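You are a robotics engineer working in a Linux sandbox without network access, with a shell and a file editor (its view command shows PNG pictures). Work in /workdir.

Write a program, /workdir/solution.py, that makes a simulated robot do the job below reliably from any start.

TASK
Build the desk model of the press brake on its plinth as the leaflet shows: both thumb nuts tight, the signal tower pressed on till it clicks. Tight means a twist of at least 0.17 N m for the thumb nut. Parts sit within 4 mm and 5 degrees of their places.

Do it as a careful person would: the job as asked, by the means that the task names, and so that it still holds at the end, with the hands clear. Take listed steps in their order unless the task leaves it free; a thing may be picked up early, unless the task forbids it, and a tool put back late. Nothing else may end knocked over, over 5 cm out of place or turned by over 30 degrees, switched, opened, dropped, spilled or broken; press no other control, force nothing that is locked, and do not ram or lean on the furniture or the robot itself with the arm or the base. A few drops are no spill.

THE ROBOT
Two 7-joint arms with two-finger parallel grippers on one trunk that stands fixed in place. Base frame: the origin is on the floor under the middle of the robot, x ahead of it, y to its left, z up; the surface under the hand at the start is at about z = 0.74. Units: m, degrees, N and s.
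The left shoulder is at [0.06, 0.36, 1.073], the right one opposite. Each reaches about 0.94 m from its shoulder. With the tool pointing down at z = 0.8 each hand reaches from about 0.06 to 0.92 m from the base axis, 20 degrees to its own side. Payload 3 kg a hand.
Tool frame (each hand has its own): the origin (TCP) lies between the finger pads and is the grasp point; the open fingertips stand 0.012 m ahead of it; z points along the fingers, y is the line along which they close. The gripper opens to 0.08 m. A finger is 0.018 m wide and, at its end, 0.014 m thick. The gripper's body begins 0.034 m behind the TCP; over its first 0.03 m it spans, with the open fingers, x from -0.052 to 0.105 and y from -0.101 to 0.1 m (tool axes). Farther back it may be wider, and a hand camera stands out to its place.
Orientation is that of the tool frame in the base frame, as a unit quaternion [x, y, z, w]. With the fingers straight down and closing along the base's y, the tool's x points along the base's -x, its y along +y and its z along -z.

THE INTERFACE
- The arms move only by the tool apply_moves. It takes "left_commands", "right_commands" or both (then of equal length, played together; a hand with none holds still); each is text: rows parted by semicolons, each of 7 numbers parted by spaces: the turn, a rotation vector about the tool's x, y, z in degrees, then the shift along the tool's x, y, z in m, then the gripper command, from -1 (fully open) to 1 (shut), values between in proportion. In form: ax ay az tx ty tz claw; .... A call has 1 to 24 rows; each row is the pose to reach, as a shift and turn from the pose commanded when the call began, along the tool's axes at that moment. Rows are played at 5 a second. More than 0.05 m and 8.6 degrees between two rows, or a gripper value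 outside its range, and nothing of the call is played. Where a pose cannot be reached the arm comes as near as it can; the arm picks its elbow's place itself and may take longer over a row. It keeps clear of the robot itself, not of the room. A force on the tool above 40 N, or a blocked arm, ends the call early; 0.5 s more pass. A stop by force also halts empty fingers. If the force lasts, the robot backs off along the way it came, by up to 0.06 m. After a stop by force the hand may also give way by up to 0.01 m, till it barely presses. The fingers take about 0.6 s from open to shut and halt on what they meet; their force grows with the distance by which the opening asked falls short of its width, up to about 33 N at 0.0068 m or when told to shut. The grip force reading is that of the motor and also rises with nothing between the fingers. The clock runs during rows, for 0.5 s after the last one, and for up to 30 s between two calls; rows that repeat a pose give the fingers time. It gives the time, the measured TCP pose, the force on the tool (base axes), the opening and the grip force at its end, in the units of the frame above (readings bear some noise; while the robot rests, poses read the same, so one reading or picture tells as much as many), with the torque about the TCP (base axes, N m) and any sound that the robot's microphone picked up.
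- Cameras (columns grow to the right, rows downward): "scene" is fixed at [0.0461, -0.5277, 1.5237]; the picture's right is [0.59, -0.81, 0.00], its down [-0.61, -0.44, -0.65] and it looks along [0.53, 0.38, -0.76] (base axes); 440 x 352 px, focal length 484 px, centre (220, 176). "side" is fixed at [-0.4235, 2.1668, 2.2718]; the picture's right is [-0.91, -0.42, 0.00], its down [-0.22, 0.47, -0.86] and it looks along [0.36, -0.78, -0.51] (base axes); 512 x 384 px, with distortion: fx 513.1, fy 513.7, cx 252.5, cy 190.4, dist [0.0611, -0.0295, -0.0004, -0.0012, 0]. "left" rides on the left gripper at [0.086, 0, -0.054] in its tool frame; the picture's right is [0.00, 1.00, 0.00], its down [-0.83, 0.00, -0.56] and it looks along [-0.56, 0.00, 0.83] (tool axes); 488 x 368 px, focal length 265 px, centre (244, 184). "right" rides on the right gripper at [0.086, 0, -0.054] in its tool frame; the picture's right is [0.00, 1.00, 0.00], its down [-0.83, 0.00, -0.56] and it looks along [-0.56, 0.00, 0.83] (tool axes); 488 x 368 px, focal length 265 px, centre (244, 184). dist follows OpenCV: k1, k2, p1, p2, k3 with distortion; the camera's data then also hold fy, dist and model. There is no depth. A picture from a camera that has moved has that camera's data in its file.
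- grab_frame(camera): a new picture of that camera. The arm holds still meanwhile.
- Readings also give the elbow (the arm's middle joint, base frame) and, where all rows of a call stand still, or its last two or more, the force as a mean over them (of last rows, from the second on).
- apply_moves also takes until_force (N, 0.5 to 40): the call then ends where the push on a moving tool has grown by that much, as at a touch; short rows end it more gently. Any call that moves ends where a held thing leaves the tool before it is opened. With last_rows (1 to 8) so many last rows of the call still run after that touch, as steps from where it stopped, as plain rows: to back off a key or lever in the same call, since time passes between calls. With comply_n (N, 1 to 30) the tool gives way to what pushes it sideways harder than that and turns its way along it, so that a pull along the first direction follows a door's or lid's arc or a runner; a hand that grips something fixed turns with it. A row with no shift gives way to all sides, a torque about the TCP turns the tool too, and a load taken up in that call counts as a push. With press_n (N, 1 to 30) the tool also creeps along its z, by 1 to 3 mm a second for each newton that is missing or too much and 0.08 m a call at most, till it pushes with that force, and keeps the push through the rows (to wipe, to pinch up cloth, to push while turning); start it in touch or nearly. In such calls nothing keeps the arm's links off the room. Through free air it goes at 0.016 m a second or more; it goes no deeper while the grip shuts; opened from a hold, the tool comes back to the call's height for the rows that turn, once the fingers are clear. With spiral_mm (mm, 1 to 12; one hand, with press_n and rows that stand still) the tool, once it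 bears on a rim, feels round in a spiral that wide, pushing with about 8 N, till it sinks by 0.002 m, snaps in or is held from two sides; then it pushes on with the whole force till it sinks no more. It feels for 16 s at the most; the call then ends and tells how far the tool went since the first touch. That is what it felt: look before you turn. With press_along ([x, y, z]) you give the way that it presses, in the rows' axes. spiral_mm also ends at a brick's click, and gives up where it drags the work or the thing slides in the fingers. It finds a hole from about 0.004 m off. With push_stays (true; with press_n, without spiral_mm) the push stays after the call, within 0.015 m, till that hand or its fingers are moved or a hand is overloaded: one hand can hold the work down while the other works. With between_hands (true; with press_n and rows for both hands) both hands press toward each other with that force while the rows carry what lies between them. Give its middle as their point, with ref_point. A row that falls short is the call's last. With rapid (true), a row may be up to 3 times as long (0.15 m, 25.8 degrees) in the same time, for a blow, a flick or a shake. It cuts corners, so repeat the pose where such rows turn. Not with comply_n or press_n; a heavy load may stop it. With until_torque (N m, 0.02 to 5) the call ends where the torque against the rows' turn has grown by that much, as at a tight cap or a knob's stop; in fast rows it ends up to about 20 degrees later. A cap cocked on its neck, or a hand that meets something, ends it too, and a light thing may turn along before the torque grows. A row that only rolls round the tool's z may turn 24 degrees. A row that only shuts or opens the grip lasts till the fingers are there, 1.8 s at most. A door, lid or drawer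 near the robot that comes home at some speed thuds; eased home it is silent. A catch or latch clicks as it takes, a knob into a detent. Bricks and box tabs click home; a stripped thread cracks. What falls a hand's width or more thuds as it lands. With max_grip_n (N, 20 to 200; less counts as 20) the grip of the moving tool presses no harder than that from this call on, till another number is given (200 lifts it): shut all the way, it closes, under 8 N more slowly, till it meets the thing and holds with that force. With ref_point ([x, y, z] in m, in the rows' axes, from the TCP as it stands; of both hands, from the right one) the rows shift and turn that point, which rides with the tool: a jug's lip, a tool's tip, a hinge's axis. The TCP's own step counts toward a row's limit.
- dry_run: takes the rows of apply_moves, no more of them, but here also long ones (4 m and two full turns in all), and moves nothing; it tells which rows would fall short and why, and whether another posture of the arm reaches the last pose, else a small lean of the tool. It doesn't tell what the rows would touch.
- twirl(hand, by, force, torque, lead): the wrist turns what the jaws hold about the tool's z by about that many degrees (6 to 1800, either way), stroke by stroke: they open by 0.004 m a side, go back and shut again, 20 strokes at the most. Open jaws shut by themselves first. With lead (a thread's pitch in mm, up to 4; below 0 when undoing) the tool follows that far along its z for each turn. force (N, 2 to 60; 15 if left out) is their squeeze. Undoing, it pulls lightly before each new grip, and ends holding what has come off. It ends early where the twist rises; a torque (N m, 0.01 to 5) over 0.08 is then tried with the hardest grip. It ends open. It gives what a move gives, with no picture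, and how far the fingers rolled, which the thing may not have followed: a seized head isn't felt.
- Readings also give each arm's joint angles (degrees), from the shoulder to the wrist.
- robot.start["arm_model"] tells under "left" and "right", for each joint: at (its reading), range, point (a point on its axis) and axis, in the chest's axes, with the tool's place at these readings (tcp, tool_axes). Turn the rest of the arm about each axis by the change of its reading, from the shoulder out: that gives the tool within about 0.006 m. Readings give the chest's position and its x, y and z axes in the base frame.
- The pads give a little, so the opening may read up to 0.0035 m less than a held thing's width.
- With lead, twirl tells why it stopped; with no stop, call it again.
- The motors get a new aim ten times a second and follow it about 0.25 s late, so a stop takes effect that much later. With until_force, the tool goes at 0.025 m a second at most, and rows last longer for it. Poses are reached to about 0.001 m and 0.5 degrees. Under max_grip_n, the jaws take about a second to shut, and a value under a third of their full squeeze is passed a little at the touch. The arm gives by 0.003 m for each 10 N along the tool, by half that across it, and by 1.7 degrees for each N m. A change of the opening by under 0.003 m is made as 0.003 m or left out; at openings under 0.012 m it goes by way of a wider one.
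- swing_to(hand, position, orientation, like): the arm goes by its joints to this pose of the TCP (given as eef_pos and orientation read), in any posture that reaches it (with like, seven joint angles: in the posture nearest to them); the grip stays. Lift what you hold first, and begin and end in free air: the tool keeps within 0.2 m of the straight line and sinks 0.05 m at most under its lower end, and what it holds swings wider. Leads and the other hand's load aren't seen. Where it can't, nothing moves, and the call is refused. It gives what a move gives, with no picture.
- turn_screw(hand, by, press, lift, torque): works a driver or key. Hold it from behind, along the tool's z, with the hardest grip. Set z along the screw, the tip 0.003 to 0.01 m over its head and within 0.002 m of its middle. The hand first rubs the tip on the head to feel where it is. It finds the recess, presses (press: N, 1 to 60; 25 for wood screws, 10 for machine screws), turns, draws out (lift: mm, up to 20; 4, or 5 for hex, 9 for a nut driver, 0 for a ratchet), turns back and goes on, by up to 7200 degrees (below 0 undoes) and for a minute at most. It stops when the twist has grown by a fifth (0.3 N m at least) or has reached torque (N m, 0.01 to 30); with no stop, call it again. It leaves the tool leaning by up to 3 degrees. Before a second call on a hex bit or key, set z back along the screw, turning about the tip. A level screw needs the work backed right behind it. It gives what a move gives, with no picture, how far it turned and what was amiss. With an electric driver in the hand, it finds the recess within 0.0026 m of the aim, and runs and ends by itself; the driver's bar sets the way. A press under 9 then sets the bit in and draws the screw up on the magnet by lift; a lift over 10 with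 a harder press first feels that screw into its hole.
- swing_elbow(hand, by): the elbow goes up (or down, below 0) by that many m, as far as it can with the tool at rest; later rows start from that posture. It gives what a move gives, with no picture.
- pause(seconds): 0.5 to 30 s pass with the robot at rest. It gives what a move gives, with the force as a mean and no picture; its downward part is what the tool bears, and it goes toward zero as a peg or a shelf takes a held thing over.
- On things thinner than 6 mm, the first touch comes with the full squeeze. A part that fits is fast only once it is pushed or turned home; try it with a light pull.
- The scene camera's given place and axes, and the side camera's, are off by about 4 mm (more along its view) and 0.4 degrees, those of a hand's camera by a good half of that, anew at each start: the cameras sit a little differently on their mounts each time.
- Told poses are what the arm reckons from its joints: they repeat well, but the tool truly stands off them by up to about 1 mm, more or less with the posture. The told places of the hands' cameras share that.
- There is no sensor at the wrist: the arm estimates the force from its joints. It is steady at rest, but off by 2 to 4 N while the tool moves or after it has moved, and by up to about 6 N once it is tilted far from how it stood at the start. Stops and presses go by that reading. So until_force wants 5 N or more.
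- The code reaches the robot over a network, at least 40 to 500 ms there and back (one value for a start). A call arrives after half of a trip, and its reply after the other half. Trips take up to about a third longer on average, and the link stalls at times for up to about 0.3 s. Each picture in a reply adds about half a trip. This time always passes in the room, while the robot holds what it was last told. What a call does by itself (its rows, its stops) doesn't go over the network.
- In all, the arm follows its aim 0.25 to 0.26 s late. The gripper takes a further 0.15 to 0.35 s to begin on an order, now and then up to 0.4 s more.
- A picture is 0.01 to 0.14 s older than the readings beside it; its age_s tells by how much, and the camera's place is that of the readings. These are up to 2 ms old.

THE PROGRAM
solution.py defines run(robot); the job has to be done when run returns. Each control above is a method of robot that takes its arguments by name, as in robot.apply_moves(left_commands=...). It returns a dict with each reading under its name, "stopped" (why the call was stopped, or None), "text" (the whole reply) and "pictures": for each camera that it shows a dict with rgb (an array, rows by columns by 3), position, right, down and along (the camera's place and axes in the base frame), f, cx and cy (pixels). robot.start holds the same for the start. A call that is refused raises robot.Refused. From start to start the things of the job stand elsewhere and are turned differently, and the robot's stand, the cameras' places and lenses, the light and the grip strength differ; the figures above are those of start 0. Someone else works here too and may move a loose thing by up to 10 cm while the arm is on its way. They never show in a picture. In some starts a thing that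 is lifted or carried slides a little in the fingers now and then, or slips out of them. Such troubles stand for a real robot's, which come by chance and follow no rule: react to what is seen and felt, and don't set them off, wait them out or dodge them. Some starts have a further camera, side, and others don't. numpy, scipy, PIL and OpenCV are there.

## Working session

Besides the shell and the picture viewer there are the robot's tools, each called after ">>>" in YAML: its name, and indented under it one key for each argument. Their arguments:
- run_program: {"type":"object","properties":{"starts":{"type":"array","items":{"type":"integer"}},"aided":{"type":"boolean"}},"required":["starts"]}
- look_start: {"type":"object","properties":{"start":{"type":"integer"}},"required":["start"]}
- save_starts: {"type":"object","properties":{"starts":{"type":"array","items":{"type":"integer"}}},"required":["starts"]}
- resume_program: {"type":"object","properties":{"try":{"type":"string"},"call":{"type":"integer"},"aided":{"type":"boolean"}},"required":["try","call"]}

Start 0 reads:
clock: 0.0
left_eef_pos: [0.6363, 0.2199, 1.0074]
left_orientation: [0.0, 1.0, 0.0, 0.0]
left_force: [0.0, 0.0, 0.0]
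left_moment: [0.0, 0.0, 0.0]
left_opening: 0.08
left_grip_force: 0.0
left_joint angles: [8.8, 11.4, 5.1, 113.6, -1.2, 55.1, 14.5]
left_elbow: [0.2, 0.3311, 1.3671]
right_eef_pos: [0.4682, -0.2655, 1.0863]
right_orientation: [-0.001, 1.0, 0.0, 0.001]
right_force: [0.0, 0.0, 0.0]
right_moment: [0.0, 0.0, 0.0]
right_opening: 0.08
right_grip_force: 0.0
right_joint angles: [5.6, -23.3, 6.9, 140.5, 3.0, 62.7, 10.4]
right_elbow: [0.0089, -0.3551, 1.3959]
chest position: [-0.0001, -0.0002, 1.0729]
chest axes: [[1.0, 0.0, 0.0], [0.0, 1.0, 0.0], [0.0, 0.0, 1.0]]
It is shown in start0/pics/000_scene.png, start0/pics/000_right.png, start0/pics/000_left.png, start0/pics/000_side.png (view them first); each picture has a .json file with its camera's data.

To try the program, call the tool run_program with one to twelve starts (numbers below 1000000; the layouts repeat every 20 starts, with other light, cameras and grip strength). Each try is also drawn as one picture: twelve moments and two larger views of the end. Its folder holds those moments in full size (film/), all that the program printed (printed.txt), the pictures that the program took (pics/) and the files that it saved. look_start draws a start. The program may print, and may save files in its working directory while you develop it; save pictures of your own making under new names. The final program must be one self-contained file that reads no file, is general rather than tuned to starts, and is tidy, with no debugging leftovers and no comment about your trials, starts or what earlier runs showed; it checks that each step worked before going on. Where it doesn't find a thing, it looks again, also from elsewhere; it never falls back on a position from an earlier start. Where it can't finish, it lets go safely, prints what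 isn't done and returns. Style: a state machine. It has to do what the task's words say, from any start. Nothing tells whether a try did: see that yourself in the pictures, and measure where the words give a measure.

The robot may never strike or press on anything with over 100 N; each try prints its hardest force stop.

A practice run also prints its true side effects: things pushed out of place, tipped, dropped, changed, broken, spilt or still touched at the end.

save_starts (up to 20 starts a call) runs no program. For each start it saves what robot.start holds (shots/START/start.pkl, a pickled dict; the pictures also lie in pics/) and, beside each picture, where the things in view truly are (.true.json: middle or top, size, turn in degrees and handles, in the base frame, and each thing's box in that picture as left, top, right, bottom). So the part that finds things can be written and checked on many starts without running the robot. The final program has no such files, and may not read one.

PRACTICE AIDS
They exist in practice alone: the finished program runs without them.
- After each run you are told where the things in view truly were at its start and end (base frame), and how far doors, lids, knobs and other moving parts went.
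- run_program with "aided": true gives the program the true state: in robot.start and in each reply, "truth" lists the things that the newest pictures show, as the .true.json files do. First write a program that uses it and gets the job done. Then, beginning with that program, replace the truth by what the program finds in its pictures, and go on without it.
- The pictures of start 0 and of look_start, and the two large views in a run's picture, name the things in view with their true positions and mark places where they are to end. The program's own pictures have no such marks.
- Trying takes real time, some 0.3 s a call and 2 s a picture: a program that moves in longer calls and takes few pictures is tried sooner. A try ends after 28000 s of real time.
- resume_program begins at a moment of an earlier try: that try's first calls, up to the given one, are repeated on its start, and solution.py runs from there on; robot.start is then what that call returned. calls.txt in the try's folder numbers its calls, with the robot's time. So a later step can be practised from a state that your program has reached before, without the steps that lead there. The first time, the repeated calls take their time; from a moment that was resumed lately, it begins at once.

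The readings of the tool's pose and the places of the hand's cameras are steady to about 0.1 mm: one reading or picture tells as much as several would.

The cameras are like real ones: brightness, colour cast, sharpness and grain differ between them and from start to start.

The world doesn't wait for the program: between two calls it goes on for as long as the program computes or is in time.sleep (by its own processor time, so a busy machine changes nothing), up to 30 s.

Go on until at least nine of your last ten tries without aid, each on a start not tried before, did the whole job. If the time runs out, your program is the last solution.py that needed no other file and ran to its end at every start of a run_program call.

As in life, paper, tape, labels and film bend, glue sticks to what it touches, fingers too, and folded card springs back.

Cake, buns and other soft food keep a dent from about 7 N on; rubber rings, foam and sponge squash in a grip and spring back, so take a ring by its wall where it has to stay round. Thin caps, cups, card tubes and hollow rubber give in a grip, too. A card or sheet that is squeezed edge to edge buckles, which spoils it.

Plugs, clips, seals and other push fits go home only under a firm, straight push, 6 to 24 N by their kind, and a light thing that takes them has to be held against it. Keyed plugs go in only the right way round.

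```bash
cd /workdir; ls -laR . | head -50; cat start0/pics/*.json; nproc; free -g; python3 -c "import cv2, scipy, numpy; print(cv2.__version__, scipy.__version__, numpy.__version__)"
```

```text
.:
total 16
drwxr-xr-x  4 agent agent 4096 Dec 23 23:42 .
drwxr-xr-x 22 root  root  4096 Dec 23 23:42 ..
drwxr-xr-x  2 agent agent 4096 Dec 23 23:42 pics
drwxr-xr-x  3 agent agent 4096 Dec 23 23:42 start0

./pics:
total 8
drwxr-xr-x 2 agent agent 4096 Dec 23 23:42 .
drwxr-xr-x 4 agent agent 4096 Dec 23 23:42 ..

./start0:
total 12
drwxr-xr-x 3 agent agent 4096 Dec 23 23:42 .
drwxr-xr-x 4 agent agent 4096 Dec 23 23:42 ..
drwxr-xr-x 2 agent agent 4096 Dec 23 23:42 pics

./start0/pics:
total 984
drwxr-xr-x 2 agent agent   4096 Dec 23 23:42 .
drwxr-xr-x 3 agent agent   4096 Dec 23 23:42 ..
-rw-r--r-- 1 agent agent    195 Jan  1  1970 000_left.json
-rw-r--r-- 1 agent agent 283032 Jan  1  1970 000_left.png
-rw-r--r-- 1 agent agent    197 Jan  1  1970 000_right.json
-rw-r--r-- 1 agent agent 233570 Jan  1  1970 000_right.png
-rw-r--r-- 1 agent agent    196 Jan  1  1970 000_scene.json
-rw-r--r-- 1 agent agent 207762 Jan  1  1970 000_scene.png
-rw-r--r-- 1 agent agent    278 Jan  1  1970 000_side.json
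-rw-r--r-- 1 agent agent 247776 Jan  1  1970 000_side.png
{"position": [0.5506, 0.2201, 1.0614], "right": [-0.0004, 1.0, 0.0001], "down": [0.8276, 0.0003, 0.5612], "along": [0.5612, 0.0003, -0.8276], "f": 264.9, "cx": 244.0, "cy": 184.0, "age_s": 0.119}{"position": [0.3817, -0.2657, 1.1412], "right": [-0.0022, 1.0, -0.0006], "down": [0.8268, 0.0022, 0.5625], "along": [0.5625, 0.0008, -0.8268], "f": 264.9, "cx": 244.0, "cy": 184.0, "age_s": 0.126}{"position": [0.0461, -0.5277, 1.5237], "right": [0.5864, -0.81, 0.0], "down": [-0.6138, -0.4443, -0.6526], "along": [0.5286, 0.3827, -0.7577], "f": 483.6, "cx": 220.0, "cy": 176.0, "age_s": 0.11}{"position": [-0.4235, 2.1668, 2.2718], "right": [-0.9056, -0.4241, 0.0], "down": [-0.2179, 0.4652, -0.858], "along": [0.3639, -0.777, -0.5137], "f": 513.1, "cx": 252.5, "cy": 190.4, "fy": 513.7, "dist": [0.0611, -0.0295, -0.0004, -0.0012, 0], "model": "radial", "age_s": 0.124}2
               total        used        free      shared  buff/cache   available
Mem:               3           0           3           0           0           3
Swap:              0           0           0
4.12.0 1.16.1 2.3.5
```

View /workdir/start0/pics/000_scene.png

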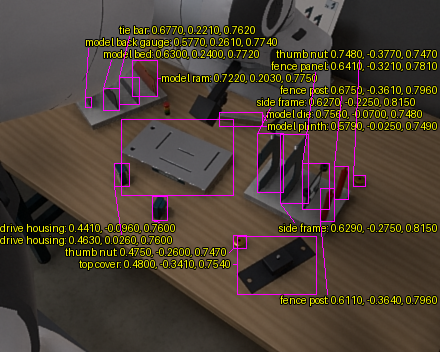

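View /workdir/start0/pics/000_right.png

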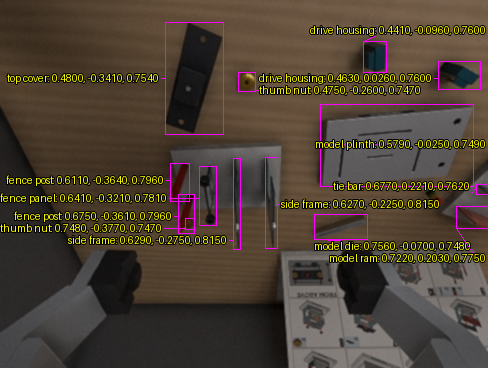

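View /workdir/start0/pics/000_left.png

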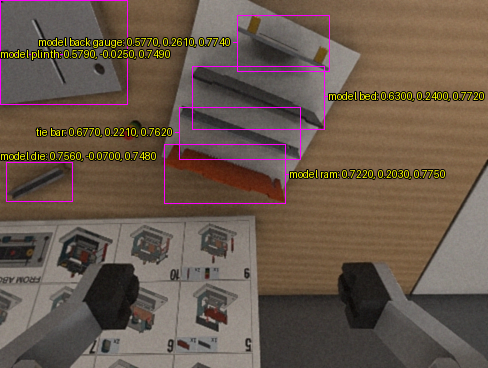

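View /workdir/start0/pics/000_side.png

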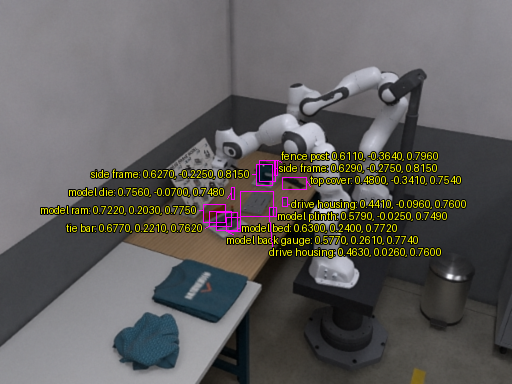

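>>> save_starts:
  starts: [0,1,2,3,4,5,6,7,8,9,10,11,12,13,14,15,16,17,18,19]

```text
shots/0: start.pkl, pics/000_scene.true.json, pics/000_right.true.json, pics/000_left.true.json, pics/000_side.true.json
shots/1: start.pkl, pics/000_scene.true.json, pics/000_right.true.json, pics/000_left.true.json, pics/000_side.true.json
shots/2: start.pkl, pics/000_scene.true.json, pics/000_right.true.json, pics/000_left.true.json, pics/000_side.true.json
shots/3: start.pkl, pics/000_scene.true.json, pics/000_right.true.json, pics/000_left.true.json, pics/000_side.true.json
shots/4: start.pkl, pics/000_scene.true.json, pics/000_right.true.json, pics/000_left.true.json, pics/000_side.true.json
shots/5: start.pkl, pics/000_scene.true.json, pics/000_right.true.json, pics/000_left.true.json, pics/000_side.true.json
shots/6: start.pkl, pics/000_scene.true.json, pics/000_right.true.json, pics/000_left.true.json, pics/000_side.true.json
shots/7: start.pkl, pics/000_scene.true.json, pics/000_right.true.json, pics/000_left.true.json, pics/000_side.true.json
shots/8: start.pkl, pics/000_scene.true.json, pics/000_right.true.json, pics/000_left.true.json, pics/000_side.true.json
shots/9: start.pkl, pics/000_scene.true.json, pics/000_right.true.json, pics/000_left.true.json, pics/000_side.true.json
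shots/10: start.pkl, pics/000_scene.true.json, pics/000_right.true.json, pics/000_left.true.json, pics/000_side.true.json
shots/11: start.pkl, pics/000_scene.true.json, pics/000_right.true.json, pics/000_left.true.json, pics/000_side.true.json
shots/12: start.pkl, pics/000_scene.true.json, pics/000_right.true.json, pics/000_left.true.json, pics/000_side.true.json
shots/13: start.pkl, pics/000_scene.true.json, pics/000_right.true.json, pics/000_left.true.json, pics/000_side.true.json
shots/14: start.pkl, pics/000_scene.true.json, pics/000_right.true.json, pics/000_left.true.json, pics/000_side.true.json
shots/15: start.pkl, pics/000_scene.true.json, pics/000_right.true.json, pics/000_left.true.json, pics/000_side.true.json
shots/16: start.pkl, pics/000_scene.true.json, pics/000_right.true.json, pics/000_left.true.json, pics/000_side.true.json
shots/17: start.pkl, pics/000_scene.true.json, pics/000_right.true.json, pics/000_left.true.json, pics/000_side.true.json
shots/18: start.pkl, pics/000_scene.true.json, pics/000_right.true.json, pics/000_left.true.json, pics/000_side.true.json
shots/19: start.pkl, pics/000_scene.true.json, pics/000_right.true.json, pics/000_left.true.json, pics/000_side.true.json
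```

```bash
cd /workdir; ls shots/0 shots/0/pics; cat shots/0/pics/000_scene.true.json; echo; python3 -c "
import pickle
s=pickle.load(open('shots/0/start.pkl','rb'))
for k,v in s.items():
    if k=='pictures':
        for c,p in v.items(): print(c,{a:(b if a!='rgb' else b.shape) for a,b in p.items()})
    else: print(k,v)
"
```

```text
shots/0:
pics
start.pkl

shots/0/pics:
000_left.json
000_left.png
000_left.true.json
000_right.json
000_right.png
000_right.true.json
000_scene.json
000_scene.png
000_scene.true.json
000_side.json
000_side.png
000_side.true.json
{"time_s": 0.0, "things": [{"name": "model plinth", "centre": [0.579, -0.025, 0.749], "size": [0.212, 0.12, 0.018], "yaw": -84.0, "tilt": 0, "foot_top_z": [0.74, 0.758], "box": [121, 119, 233, 195]}, {"name": "model bed", "centre": [0.63, 0.24, 0.772], "size": [0.14, 0.003, 0.059], "yaw": -112.0, "tilt": 0, "foot_top_z": [0.743, 0.802], "box": [103, 88, 119, 110]}, {"name": "model die", "centre": [0.756, -0.07, 0.748], "size": [0.1, 0.014, 0.016], "yaw": 115.0, "tilt": 0, "foot_top_z": [0.74, 0.756], "box": [219, 112, 262, 126]}, {"name": "model back gauge", "centre": [0.577, 0.261, 0.774], "size": [0.088, 0.016, 0.063], "yaw": -112.0, "tilt": 1, "foot_top_z": [0.743, 0.806], "box": [85, 97, 91, 107]}, {"name": "side frame", "centre": [0.627, -0.225, 0.815], "size": [0.006, 0.098, 0.145], "yaw": -87.0, "tilt": 1, "foot_top_z": [0.743, 0.888], "box": [257, 133, 283, 192]}, {"name": "side frame", "centre": [0.629, -0.275, 0.815], "size": [0.006, 0.098, 0.145], "yaw": -87.0, "tilt": 1, "foot_top_z": [0.743, 0.888], "box": [280, 134, 308, 203]}, {"name": "tie bar", "centre": [0.677, 0.221, 0.762], "size": [0.148, 0.003, 0.037], "yaw": -112.0, "tilt": 0, "foot_top_z": [0.743, 0.78], "box": [119, 77, 139, 104]}, {"name":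 "model ram", "centre": [0.722, 0.203, 0.775], "size": [0.148, 0.003, 0.064], "yaw": -112.0, "tilt": 1, "foot_top_z": [0.743, 0.807], "box": [132, 60, 157, 96]}, {"name": "drive housing", "centre": [0.441, -0.096, 0.76], "size": [0.03, 0.021, 0.041], "yaw": -165.0, "tilt": 0, "foot_top_z": [0.74, 0.781], "box": [152, 196, 167, 220]}, {"name": "drive housing", "centre": [0.463, 0.026, 0.76], "size": [0.03, 0.021, 0.041], "yaw": -114.0, "tilt": 0, "foot_top_z": [0.74, 0.781], "box": [114, 163, 129, 186]}, {"name": "top cover", "centre": [0.48, -0.341, 0.754], "size": [0.148, 0.048, 0.029], "yaw": 159.0, "tilt": 0, "foot_top_z": [0.74, 0.769], "box": [237, 236, 316, 294]}, {"name": "fence post", "centre": [0.611, -0.364, 0.796], "size": [0.014, 0.014, 0.106], "yaw": -87.0, "tilt": 0, "foot_top_z": [0.743, 0.849], "box": [320, 188, 334, 221]}, {"name": "fence post", "centre": [0.675, -0.361, 0.796], "size": [0.014, 0.014, 0.106], "yaw": -87.0, "tilt": 0, "foot_top_z": [0.743, 0.849], "box": [334, 166, 348, 199]}, {"name": "fence panel", "centre": [0.641, -0.321, 0.781], "size": [0.016, 0.092, 0.076], "yaw": -87.0, "tilt": 0, "foot_top_z": [0.743, 0.819], "box": [302, 163, 329, 209]}, {"name": "thumb nut", "centre": [0.475, -0.26, 0.747], "size": [0.024, 0.024, 0.014], "yaw": -46.0, "tilt": 0, "foot_top_z": [0.74, 0.754], "box": [233, 235, 246, 248]}, {"name": "thumb nut", "centre": [0.748, -0.377, 0.747], "size": [0.024, 0.024, 0.014], "yaw": 77.0, "tilt": 0, "foot_top_z": [0.74, 0.754], "box": [353, 175, 365, 186]}]}
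stopped None
text clock: 0.0
left_eef_pos: [0.6363, 0.2199, 1.0074]
left_orientation: [0.0, 1.0, 0.0, 0.0]
left_force: [0.0, 0.0, 0.0]
left_moment: [0.0, 0.0, 0.0]
left_opening: 0.08
left_grip_force: 0.0
left_joint angles: [8.8, 11.4, 5.1, 113.6, -1.2, 55.1, 14.5]
left_elbow: [0.2, 0.3311, 1.3671]
right_eef_pos: [0.4682, -0.2655, 1.0863]
right_orientation: [-0.001, 1.0, 0.0, 0.001]
right_force: [0.0, 0.0, 0.0]
right_moment: [0.0, 0.0, 0.0]
right_opening: 0.08
right_grip_force: 0.0
right_joint angles: [5.6, -23.3, 6.9, 140.5, 3.0, 62.7, 10.4]
right_elbow: [0.0089, -0.3551, 1.3959]
chest position: [-0.0001, -0.0002, 1.0729]
chest axes: [[1.0, 0.0, 0.0], [0.0, 1.0, 0.0], [0.0, 0.0, 1.0]]
clock 0.0
left_eef_pos [0.6363, 0.2199, 1.0074]
left_orientation [0.0, 1.0, 0.0, 0.0]
left_force [0.0, 0.0, 0.0]
left_moment [0.0, 0.0, 0.0]
left_opening 0.08
left_grip_force 0.0
left_joint angles [8.8, 11.4, 5.1, 113.6, -1.2, 55.1, 14.5]
left_elbow [0.2, 0.3311, 1.3671]
right_eef_pos [0.4682, -0.2655, 1.0863]
right_orientation [-0.001, 1.0, 0.0, 0.001]
right_force [0.0, 0.0, 0.0]
right_moment [0.0, 0.0, 0.0]
right_opening 0.08
right_grip_force 0.0
right_joint angles [5.6, -23.3, 6.9, 140.5, 3.0, 62.7, 10.4]
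right_elbow [0.0089, -0.3551, 1.3959]
chest position [-0.0001, -0.0002, 1.0729]
chest axes [[1.0, 0.0, 0.0], [0.0, 1.0, 0.0], [0.0, 0.0, 1.0]]
scene {'position': array([ 0.0461, -0.5277,  1.5237]), 'right': array([ 0.5864, -0.81  ,  0.    ]), 'down': array([-0.6138, -0.4443, -0.6526]), 'along': array([ 0.5286,  0.3827, -0.7577]), 'f': 483.6, 'cx': 220.0, 'cy': 176.0, 'age_s': 0.11, 'rgb': (352, 440, 3)}
right {'position': array([ 0.3817, -0.2657,  1.1412]), 'right': array([-2.2e-03,  1.0e+00, -6.0e-04]), 'down': array([0.8268, 0.0022, 0.5625]), 'along': array([ 5.625e-01,  8.000e-04, -8.268e-01]), 'f': 264.9, 'cx': 244.0, 'cy': 184.0, 'age_s': 0.126, 'rgb': (368, 488, 3)}
left {'position': array([0.5506, 0.2201, 1.0614]), 'right': array([-4.e-04,  1.e+00,  1.e-04]), 'down': array([8.276e-01, 3.000e-04, 5.612e-01]), 'along': array([ 5.612e-01,  3.000e-04, -8.276e-01]), 'f': 264.9, 'cx': 244.0, 'cy': 184.0, 'age_s': 0.119, 'rgb': (368, 488, 3)}
side {'position': array([-0.4235,  2.1668,  2.2718]), 'right': array([-0.9056, -0.4241,  0.    ]), 'down': array([-0.2179,  0.4652, -0.858 ]), 'along': array([ 0.3639, -0.777 , -0.5137]), 'f': 513.1, 'cx': 252.5, 'cy': 190.4, 'fy': 513.7, 'dist': array([ 0.0611, -0.0295, -0.0004, -0.0012,  0.    ]), 'model': 'radial', 'age_s': 0.124, 'rgb': (384, 512, 3)}
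arm_model {'left': {'at': [8.8, 11.39, 5.09, 113.6, -1.22, 55.06, 14.49], 'range': [[-164.0, 164.0], [-99.0, 99.0], [-164.0, 164.0], [6.0, 174.0], [-164.0, 164.0], [-33.0, 179.0], [-209.0, 119.0]], 'point': [[0.06, 0.36, 0.0], [0.06, 0.36, 0.0], [0.1217, 0.3505, 0.3098], [0.2002, 0.3309, 0.2936], [0.5511, 0.242, 0.1413], [0.5511, 0.242, 0.1413], [0.6363, 0.22, 0.0343]], 'axis': [[0.0, 0.0, -1.0], [0.153, 0.9882, 0.0], [-0.1951, 0.0302, -0.9803], [0.2383, 0.971, -0.0175], [-0.7937, 0.2051, 0.5727], [0.2501, 0.9682, -0.0001], [0.0, 0.0001, 1.0]], 'slides': [False, False, False, False, False, False, False], 'tcp': [0.6363, 0.22, -0.0657], 'tool_axes': [[-1.0, 0.0, 0.0], [0.0, 1.0, -0.0001], [0.0, -0.0001, -1.0]]}, 'right': {'at': [5.58, -23.34, 6.87, 140.46, 3.0, 62.68, 10.43], 'range': [[-164.0, 164.0], [-99.0, 99.0], [-164.0, 164.0], [6.0, 174.0], [-164.0, 164.0], [-33.0, 179.0], [-209.0, 119.0]], 'point': [[0.06, -0.36, 0.0], [0.06, -0.36, 0.0], [-0.0646, -0.3722, 0.2902], [0.0093, -0.355, 0.3226], [0.3813, -0.2816, 0.2201], [0.3813, -0.2816, 0.2201], [0.468, -0.2656, 0.1132]], 'axis': [[0.0, 0.0, 1.0], [-0.0973, 0.9953, 0.0], [-0.3942, -0.0385, 0.9182], [-0.206, 0.9774, -0.0474], [0.8742, 0.162, -0.4577], [-0.1827, 0.9832, -0.001], [0.0017, -0.0007, -1.0]], 'slides': [False, False, False, False, False, False, False], 'tcp': [0.4681, -0.2657, 0.0132], 'tool_axes': [[-1.0, -0.0016, -0.0017], [-0.0016, 1.0, -0.0007], [0.0017, -0.0007, -1.0]]}}
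```

```bash
cd /workdir; mkdir -p tools view; cat > tools/mont.py <<'E'
import sys,cv2,numpy as np
def mont(ims,cols,out,scale=1):
    ims=[cv2.resize(i,None,fx=scale,fy=scale,interpolation=cv2.INTER_CUBIC) for i in ims]
    h=max(i.shape[0] for i in ims);w=max(i.shape[1] for i in ims)
    rows=(len(ims)+cols-1)//cols
    M=np.zeros((rows*h,cols*w,3),np.uint8)
    for k,i in enumerate(ims):
        M[k//cols*h:k//cols*h+i.shape[0],k%cols*w:k%cols*w+i.shape[1]]=i
    cv2.imwrite(out,M)
if __name__=='__main__':
    out,cols,scale=sys.argv[1],int(sys.argv[2]),float(sys.argv[3])
    mont([cv2.imread(f) for f in sys.argv[4:]],cols,out,scale)
E
python3 tools/mont.py view/a.png 4 1 shots/{0..11}/pics/000_scene.png; python3 tools/mont.py view/b.png 2 2 shots/0/pics/000_{scene,left,right,side}.png
python3 - <<'E'
import json,pickle
for s in range(20):
    T={}
    for c in ['scene','left','right','side']:
        try:
            for t in json.load(open(f'shots/{s}/pics/000_{c}.true.json'))['things']:
                T[(t['name'],tuple(t['centre']))]=t
        except Exception as e: print(e)
    st=pickle.load(open(f'shots/{s}/start.pkl','rb'))
    print(s,st['left_eef_pos'],st['right_eef_pos'],len(T))
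    print('   ','; '.join(f"{k[0].replace('model ','')[:9]} {t['centre'][0]:.2f},{t['centre'][1]:.2f},{t['yaw']:.0f}" for k,t in T.items()), [t['foot_top_z'][0] for t in T.values()][0])
E
```

```text
0 [0.6363, 0.2199, 1.0074] [0.4682, -0.2655, 1.0863] 16
    plinth 0.58,-0.03,-84; bed 0.63,0.24,-112; die 0.76,-0.07,115; back gaug 0.58,0.26,-112; side fram 0.63,-0.23,-87; side fram 0.63,-0.28,-87; tie bar 0.68,0.22,-112; ram 0.72,0.20,-112; drive hou 0.44,-0.10,-165; drive hou 0.46,0.03,-114; top cover 0.48,-0.34,159; fence pos 0.61,-0.36,-87; fence pos 0.68,-0.36,-87; fence pan 0.64,-0.32,-87; thumb nut 0.47,-0.26,-46; thumb nut 0.75,-0.38,77 0.74
1 [0.5192, 0.2614, 1.0095] [0.5809, -0.2203, 1.0264] 16
    plinth 0.57,-0.08,134; bed 0.57,0.19,-110; die 0.37,-0.06,76; back gaug 0.52,0.21,-110; side fram 0.56,-0.30,-84; side fram 0.56,-0.35,-84; tie bar 0.62,0.17,-110; ram 0.66,0.15,-110; drive hou 0.42,0.18,69; drive hou 0.34,0.17,69; top cover 0.41,-0.43,-131; fence pos 0.55,-0.44,-84; fence pos 0.61,-0.43,-84; fence pan 0.57,-0.39,-84; thumb nut 0.69,-0.27,-131; thumb nut 0.43,0.01,91 0.74
2 [0.6572, 0.1875, 1.0202] [0.573, -0.2467, 1.0612] 16
    plinth 0.63,-0.03,173; bed 0.73,0.29,-96; die 0.56,0.25,16; back gaug 0.67,0.29,-96; side fram 0.73,-0.17,-90; side fram 0.73,-0.22,-90; tie bar 0.78,0.28,-96; ram 0.83,0.28,-96; drive hou 0.61,-0.19,116; drive hou 0.54,-0.19,-97; top cover 0.56,-0.28,175; fence pos 0.70,-0.31,-90; fence pos 0.77,-0.31,-90; fence pan 0.73,-0.27,-90; thumb nut 0.53,-0.14,108; thumb nut 0.89,-0.31,-166 0.74
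3 [0.5189, 0.2378, 1.0727] [0.5778, -0.2351, 1.0621] 16
    plinth 0.80,-0.03,11; bed 0.74,0.22,-91; die 0.60,0.28,48; back gaug 0.69,0.22,-91; side fram 0.80,-0.23,-105; side fram 0.79,-0.27,-105; tie bar 0.79,0.22,-91; ram 0.84,0.22,-91; drive hou 0.74,-0.15,-12; drive hou 0.61,-0.09,-1; top cover 0.61,-0.33,81; fence pos 0.74,-0.35,-105; fence pos 0.80,-0.37,-105; fence pan 0.78,-0.32,-105; thumb nut 0.81,0.09,110; thumb nut 0.57,-0.14,-115 0.74
4 [0.5014, 0.2087, 1.085] [0.6294, -0.1826, 1.0126] 16
    plinth 0.67,-0.06,96; bed 0.64,0.26,-111; die 0.47,0.28,143; back gaug 0.58,0.28,-111; side fram 0.70,-0.22,-85; side fram 0.70,-0.27,-85; tie bar 0.68,0.25,-111; ram 0.73,0.23,-111; drive hou 0.44,0.02,120; drive hou 0.49,0.17,38; top cover 0.51,-0.47,-146; fence pos 0.69,-0.36,-85; fence pos 0.75,-0.35,-85; fence pan 0.72,-0.32,-85; thumb nut 0.77,0.04,25; thumb nut 0.47,-0.04,71 0.74
5 [0.5343, 0.2993, 1.0518] [0.5387, -0.2163, 1.042] 16
    plinth 0.66,0.05,-159; bed 0.68,0.34,-121; die 0.47,0.17,-100; back gaug 0.63,0.38,-121; side fram 0.74,-0.14,-96; side fram 0.74,-0.19,-96; tie bar 0.72,0.32,-121; ram 0.76,0.29,-121; drive hou 0.53,0.23,-137; drive hou 0.49,0.08,-134; top cover 0.58,-0.14,-86; fence pos 0.71,-0.28,-96; fence pos 0.77,-0.28,-96; fence pan 0.74,-0.24,-96; thumb nut 0.46,-0.12,67; thumb nut 0.47,-0.22,-25 0.74
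6 [0.5468, 0.2189, 1.0086] [0.4856, -0.2991, 1.0026] 16
    plinth 0.66,-0.01,91; bed 0.64,0.24,-72; die 0.51,-0.19,-148; back gaug 0.59,0.22,-72; side fram 0.68,-0.22,-90; side fram 0.68,-0.27,-90; tie bar 0.69,0.25,-72; ram 0.74,0.27,-72; drive hou 0.78,0.09,88; drive hou 0.81,0.01,-83; top cover 0.49,-0.35,-108; fence pos 0.65,-0.36,-90; fence pos 0.72,-0.36,-90; fence pan 0.69,-0.32,-90; thumb nut 0.77,-0.10,-6; thumb nut 0.79,-0.41,-166 0.74
7 [0.5126, 0.4449, 0.9956] [0.6602, -0.1305, 1.078] 16
    plinth 0.66,0.11,170; bed 0.65,0.31,-101; die 0.49,-0.02,-106; back gaug 0.60,0.33,-101; side fram 0.69,-0.12,-99; side fram 0.69,-0.16,-99; tie bar 0.70,0.30,-101; ram 0.75,0.29,-101; drive hou 0.60,-0.00,-51; drive hou 0.45,0.23,-91; top cover 0.49,-0.18,-142; fence pos 0.65,-0.25,-99; fence pos 0.71,-0.26,-99; fence pan 0.69,-0.21,-99; thumb nut 0.43,-0.08,-129; thumb nut 0.51,0.21,-18 0.74
8 [0.4574, 0.2812, 1.0858] [0.5589, -0.237, 0.9924] 16
    plinth 0.71,0.02,-88; bed 0.72,0.26,-103; die 0.53,0.21,-118; back gaug 0.67,0.28,-103; side fram 0.78,-0.20,-103; side fram 0.76,-0.24,-103; tie bar 0.77,0.25,-103; ram 0.82,0.24,-103; drive hou 0.82,-0.03,-179; drive hou 0.51,-0.11,116; top cover 0.63,-0.37,101; fence pos 0.72,-0.33,-103; fence pos 0.78,-0.34,-103; fence pan 0.76,-0.29,-103; thumb nut 0.59,-0.17,-45; thumb nut 0.59,0.19,80 0.74
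9 [0.6202, 0.254, 1.026] [0.585, -0.1501, 0.9945] 16
    plinth 0.68,0.01,97; bed 0.69,0.30,-83; die 0.52,0.08,-160; back gaug 0.63,0.29,-83; side fram 0.76,-0.19,-89; side fram 0.76,-0.24,-89; tie bar 0.74,0.31,-83; ram 0.79,0.31,-83; drive hou 0.54,-0.14,-154; drive hou 0.50,-0.00,-116; top cover 0.58,-0.35,151; fence pos 0.74,-0.33,-89; fence pos 0.80,-0.33,-89; fence pan 0.77,-0.28,-89; thumb nut 0.53,0.16,-166; thumb nut 0.79,-0.04,89 0.74
10 [0.5808, 0.172, 0.9969] [0.5687, -0.2819, 1.0166] 16
    plinth 0.68,0.00,-61; bed 0.64,0.26,-90; die 0.48,0.18,62; back gaug 0.58,0.26,-90; side fram 0.67,-0.18,-102; side fram 0.66,-0.23,-102; tie bar 0.69,0.26,-90; ram 0.73,0.26,-90; drive hou 0.51,0.02,-161; drive hou 0.46,-0.01,-64; top cover 0.48,-0.14,166; fence pos 0.62,-0.31,-102; fence pos 0.68,-0.32,-102; fence pan 0.66,-0.27,-102; thumb nut 0.44,-0.23,94; thumb nut 0.63,-0.40,142 0.74
11 [0.5195, 0.2332, 1.0134] [0.6112, -0.2606, 0.981] 16
    plinth 0.60,0.01,-90; bed 0.60,0.30,-116; die 0.49,0.06,91; back gaug 0.55,0.33,-116; side fram 0.63,-0.19,-97; side fram 0.62,-0.24,-97; tie bar 0.64,0.28,-116; ram 0.69,0.26,-116; drive hou 0.41,-0.10,-154; drive hou 0.71,-0.05,66; top cover 0.44,-0.33,-128; fence pos 0.58,-0.32,-97; fence pos 0.65,-0.33,-97; fence pan 0.62,-0.28,-97; thumb nut 0.42,0.02,77; thumb nut 0.39,-0.22,117 0.74
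12 [0.609, 0.1308, 0.9907] [0.5157, -0.2428, 1.0295] 16
    plinth 0.71,-0.08,175; bed 0.65,0.17,-64; die 0.49,0.17,74; back gaug 0.59,0.15,-64; side fram 0.71,-0.25,-85; side fram 0.71,-0.30,-85; tie bar 0.69,0.20,-64; ram 0.73,0.22,-64; drive hou 0.43,-0.06,-114; drive hou 0.56,-0.27,-149; top cover 0.52,-0.40,-39; fence pos 0.69,-0.39,-85; fence pos 0.76,-0.39,-85; fence pan 0.72,-0.35,-85; thumb nut 0.43,-0.17,31; thumb nut 0.51,-0.01,28 0.74
13 [0.6213, 0.13, 1.061] [0.4818, -0.3217, 1.084] 16
    plinth 0.58,-0.05,-66; bed 0.58,0.21,-91; die 0.40,-0.03,-54; back gaug 0.52,0.21,-91; side fram 0.63,-0.25,-91; side fram 0.63,-0.30,-91; tie bar 0.63,0.21,-91; ram 0.68,0.21,-91; drive hou 0.46,0.12,-69; drive hou 0.72,-0.08,-83; top cover 0.47,-0.28,166; fence pos 0.60,-0.39,-91; fence pos 0.67,-0.39,-91; fence pan 0.64,-0.34,-91; thumb nut 0.71,-0.01,92; thumb nut 0.49,-0.38,61 0.74
14 [0.4935, 0.2034, 1.0521] [0.6594, -0.1929, 1.0625] 16
    plinth 0.75,0.01,-90; bed 0.62,0.28,-116; die 0.62,-0.01,-89; back gaug 0.57,0.31,-116; side fram 0.79,-0.20,-90; side fram 0.79,-0.24,-90; tie bar 0.67,0.26,-116; ram 0.71,0.24,-116; drive hou 0.86,-0.08,153; drive hou 0.57,-0.02,160; top cover 0.58,-0.33,-97; fence pos 0.77,-0.33,-90; fence pos 0.83,-0.33,-90; fence pan 0.80,-0.29,-90; thumb nut 0.68,-0.21,119; thumb nut 0.58,-0.15,-3 0.74
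15 [0.6114, 0.2612, 1.0155] [0.4932, -0.1793, 1.0586] 16
    plinth 0.62,-0.00,-55; bed 0.70,0.29,-90; die 0.78,0.07,-80; back gaug 0.65,0.29,-90; side fram 0.68,-0.22,-94; side fram 0.68,-0.27,-94; tie bar 0.75,0.29,-90; ram 0.80,0.29,-90; drive hou 0.56,0.24,135; drive hou 0.42,-0.10,110; top cover 0.50,-0.22,145; fence pos 0.65,-0.36,-94; fence pos 0.71,-0.36,-94; fence pan 0.68,-0.32,-94; thumb nut 0.48,-0.11,85; thumb nut 0.81,-0.09,-37 0.74
16 [0.479, 0.2228, 1.0368] [0.4591, -0.2313, 1.0282] 16
    plinth 0.68,-0.03,141; bed 0.54,0.21,-96; die 0.46,-0.11,-143; back gaug 0.48,0.22,-96; side fram 0.68,-0.23,-91; side fram 0.68,-0.28,-91; tie bar 0.59,0.21,-96; ram 0.64,0.20,-96; drive hou 0.44,0.08,119; drive hou 0.52,0.05,27; top cover 0.52,-0.26,-119; fence pos 0.66,-0.36,-91; fence pos 0.72,-0.37,-91; fence pan 0.69,-0.32,-91; thumb nut 0.44,-0.03,177; thumb nut 0.45,0.03,-37 0.74
17 [0.5367, 0.252, 1.0731] [0.5078, -0.1925, 0.9895] 16
    plinth 0.68,0.09,87; bed 0.68,0.32,-91; die 0.53,0.39,-1; back gaug 0.63,0.32,-91; side fram 0.76,-0.16,-81; side fram 0.77,-0.21,-81; tie bar 0.73,0.32,-91; ram 0.78,0.32,-91; drive hou 0.80,0.07,-136; drive hou 0.80,-0.07,113; top cover 0.55,-0.23,-126; fence pos 0.76,-0.30,-81; fence pos 0.82,-0.29,-81; fence pan 0.79,-0.26,-81; thumb nut 0.53,-0.09,56; thumb nut 0.54,0.03,102 0.74
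18 [0.5154, 0.2388, 1.0178] [0.5075, -0.2454, 1.0306] 16
    plinth 0.60,-0.04,-90; bed 0.59,0.20,-98; die 0.70,-0.10,62; back gaug 0.53,0.20,-98; side fram 0.67,-0.22,-78; side fram 0.68,-0.27,-78; tie bar 0.64,0.19,-98; ram 0.69,0.18,-98; drive hou 0.45,0.14,111; drive hou 0.49,-0.02,-172; top cover 0.45,-0.30,-112; fence pos 0.67,-0.36,-78; fence pos 0.73,-0.35,-78; fence pan 0.69,-0.31,-78; thumb nut 0.48,-0.11,-67; thumb nut 0.41,0.05,81 0.74
19 [0.6713, 0.1709, 1.0522] [0.551, -0.2516, 1.0286] 16
    plinth 0.66,-0.05,-7; bed 0.60,0.19,-91; die 0.40,0.23,113; back gaug 0.55,0.20,-91; side fram 0.70,-0.29,-100; side fram 0.69,-0.34,-100; tie bar 0.65,0.19,-91; ram 0.70,0.19,-91; drive hou 0.62,-0.19,-12; drive hou 0.39,0.06,-113; top cover 0.50,-0.39,-174; fence pos 0.65,-0.42,-100; fence pos 0.71,-0.43,-100; fence pan 0.69,-0.39,-100; thumb nut 0.44,-0.09,-75; thumb nut 0.56,-0.26,129 0.74
```

View /workdir/view/a.png

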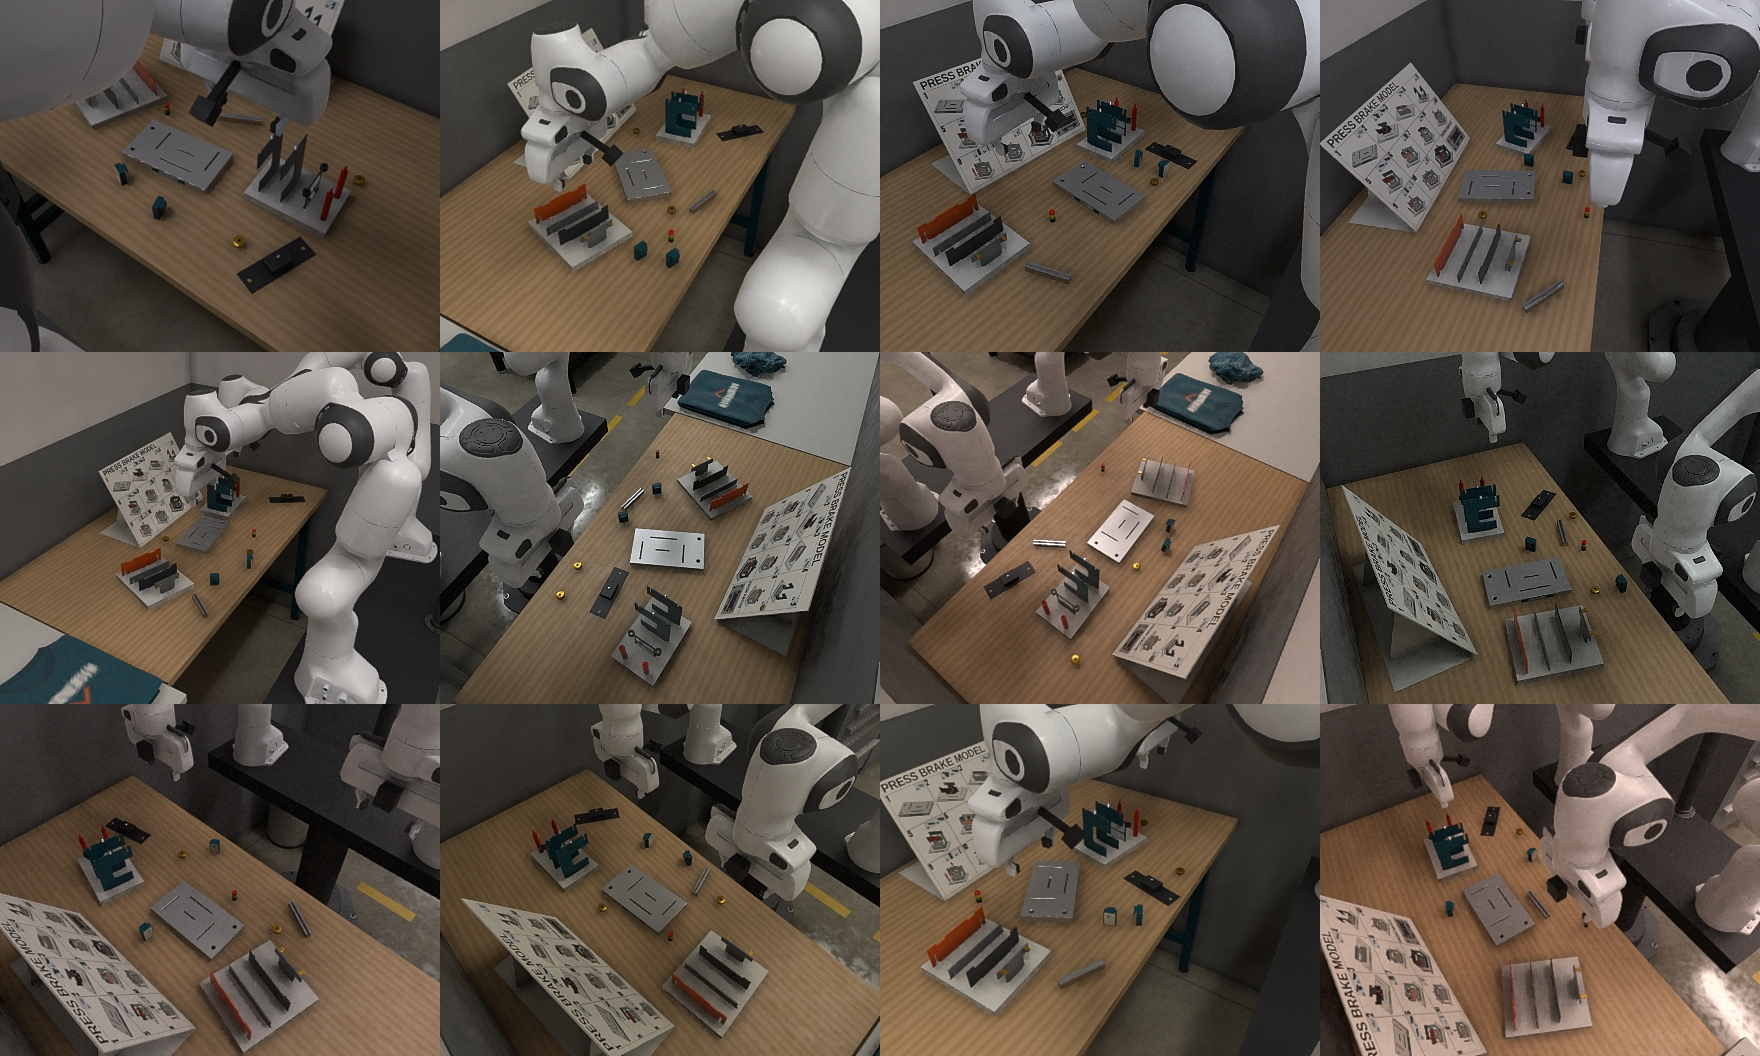

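View /workdir/view/b.png

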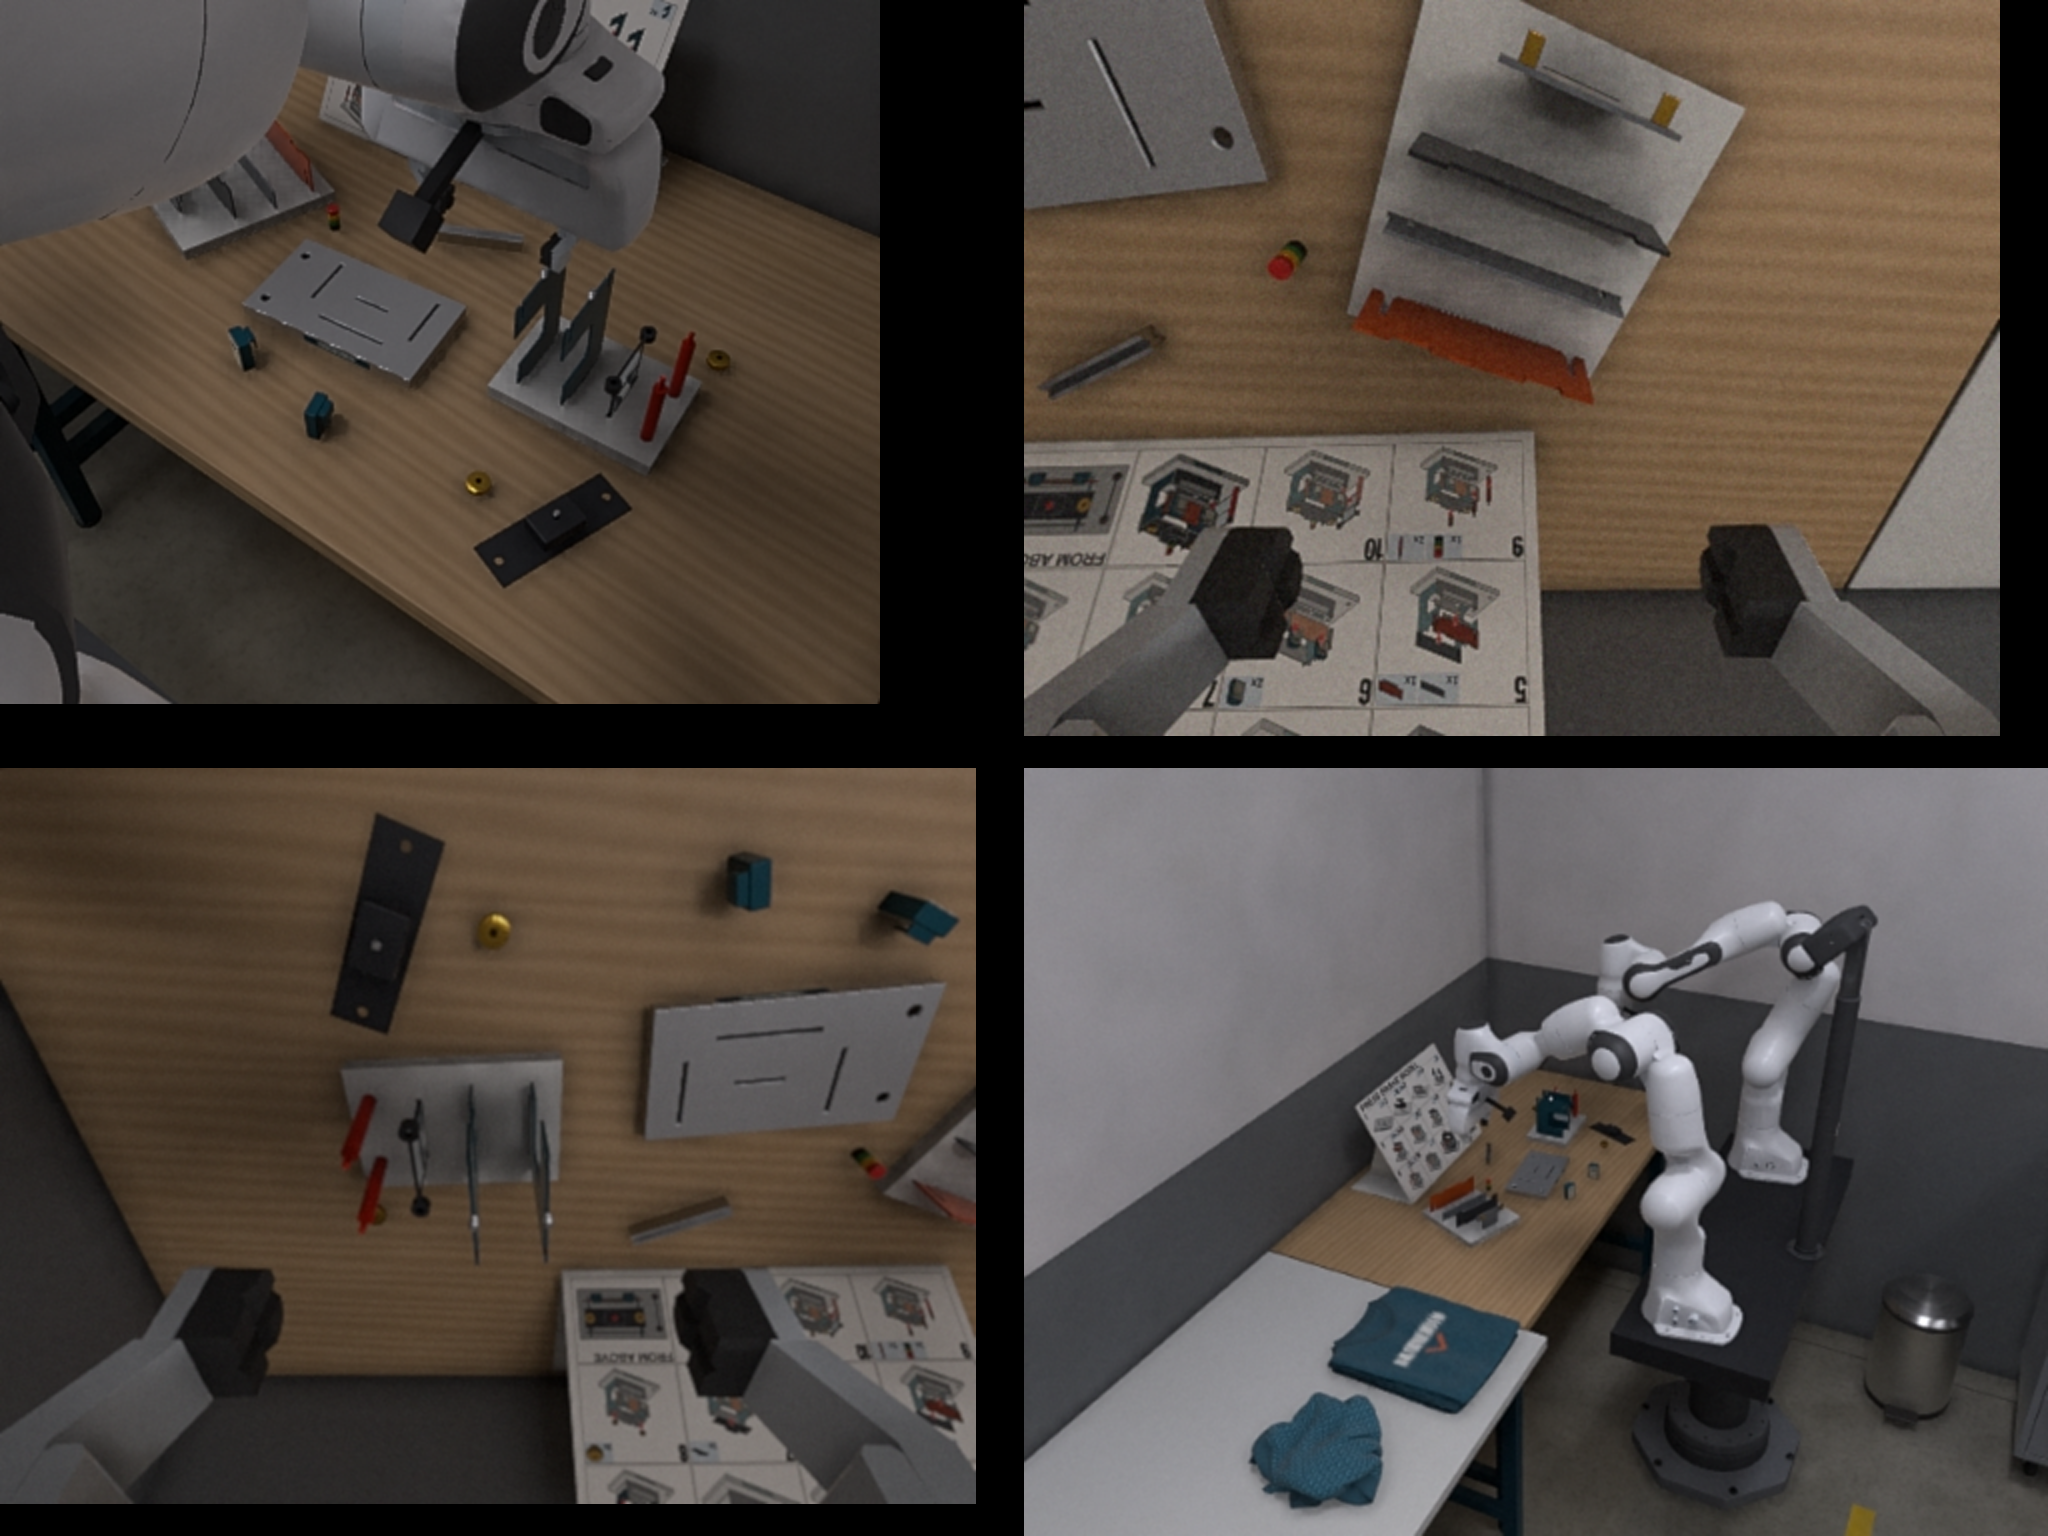

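```bash
cd /workdir; python3 - <<'E'
import pickle,numpy as np
s=pickle.load(open('shots/0/start.pkl','rb'))
def ray(p,u,v):
    d=p['along']+p['right']*(u-p['cx'])/p['f']+p['down']*(v-p['cy'])/p['f'];return p['position'],d/np.linalg.norm(d)
def onz(p,u,v,z):
    o,d=ray(p,u,v);return o+d*(z-o[2])/d[2]
def tri(rs):
    A=sum(np.eye(3)-np.outer(d,d) for o,d in rs);b=sum((np.eye(3)-np.outer(d,d))@o for o,d in rs);return np.linalg.solve(A,b)
P=s['pictures']
print(onz(P['left'],(1533-1024)/2,432/2,.745),onz(P['right'],562/2,(1270-768)/2,.745))
print(tri([ray(P['left'],(1440-1024)/2,546/2),ray(P['right'],912/2,(1351-768)/2)]))
print(tri([ray(P['left'],(1082-1024)/2,504/2),ray(P['right'],640/2,(1318-768)/2)]))
print(tri([ray(P['left'],(1455-1024)/2,628/2),ray(P['right'],942/2,(1408-768)/2)]))
E
```

```text
[0.82592211 0.23674606 0.745     ] [ 0.82807424 -0.18408194  0.745     ]
[0.86822614 0.16878453 0.81775468]
[ 0.85841088 -0.10374452  0.7866991 ]
[0.89591836 0.18179411 0.86217748]
```

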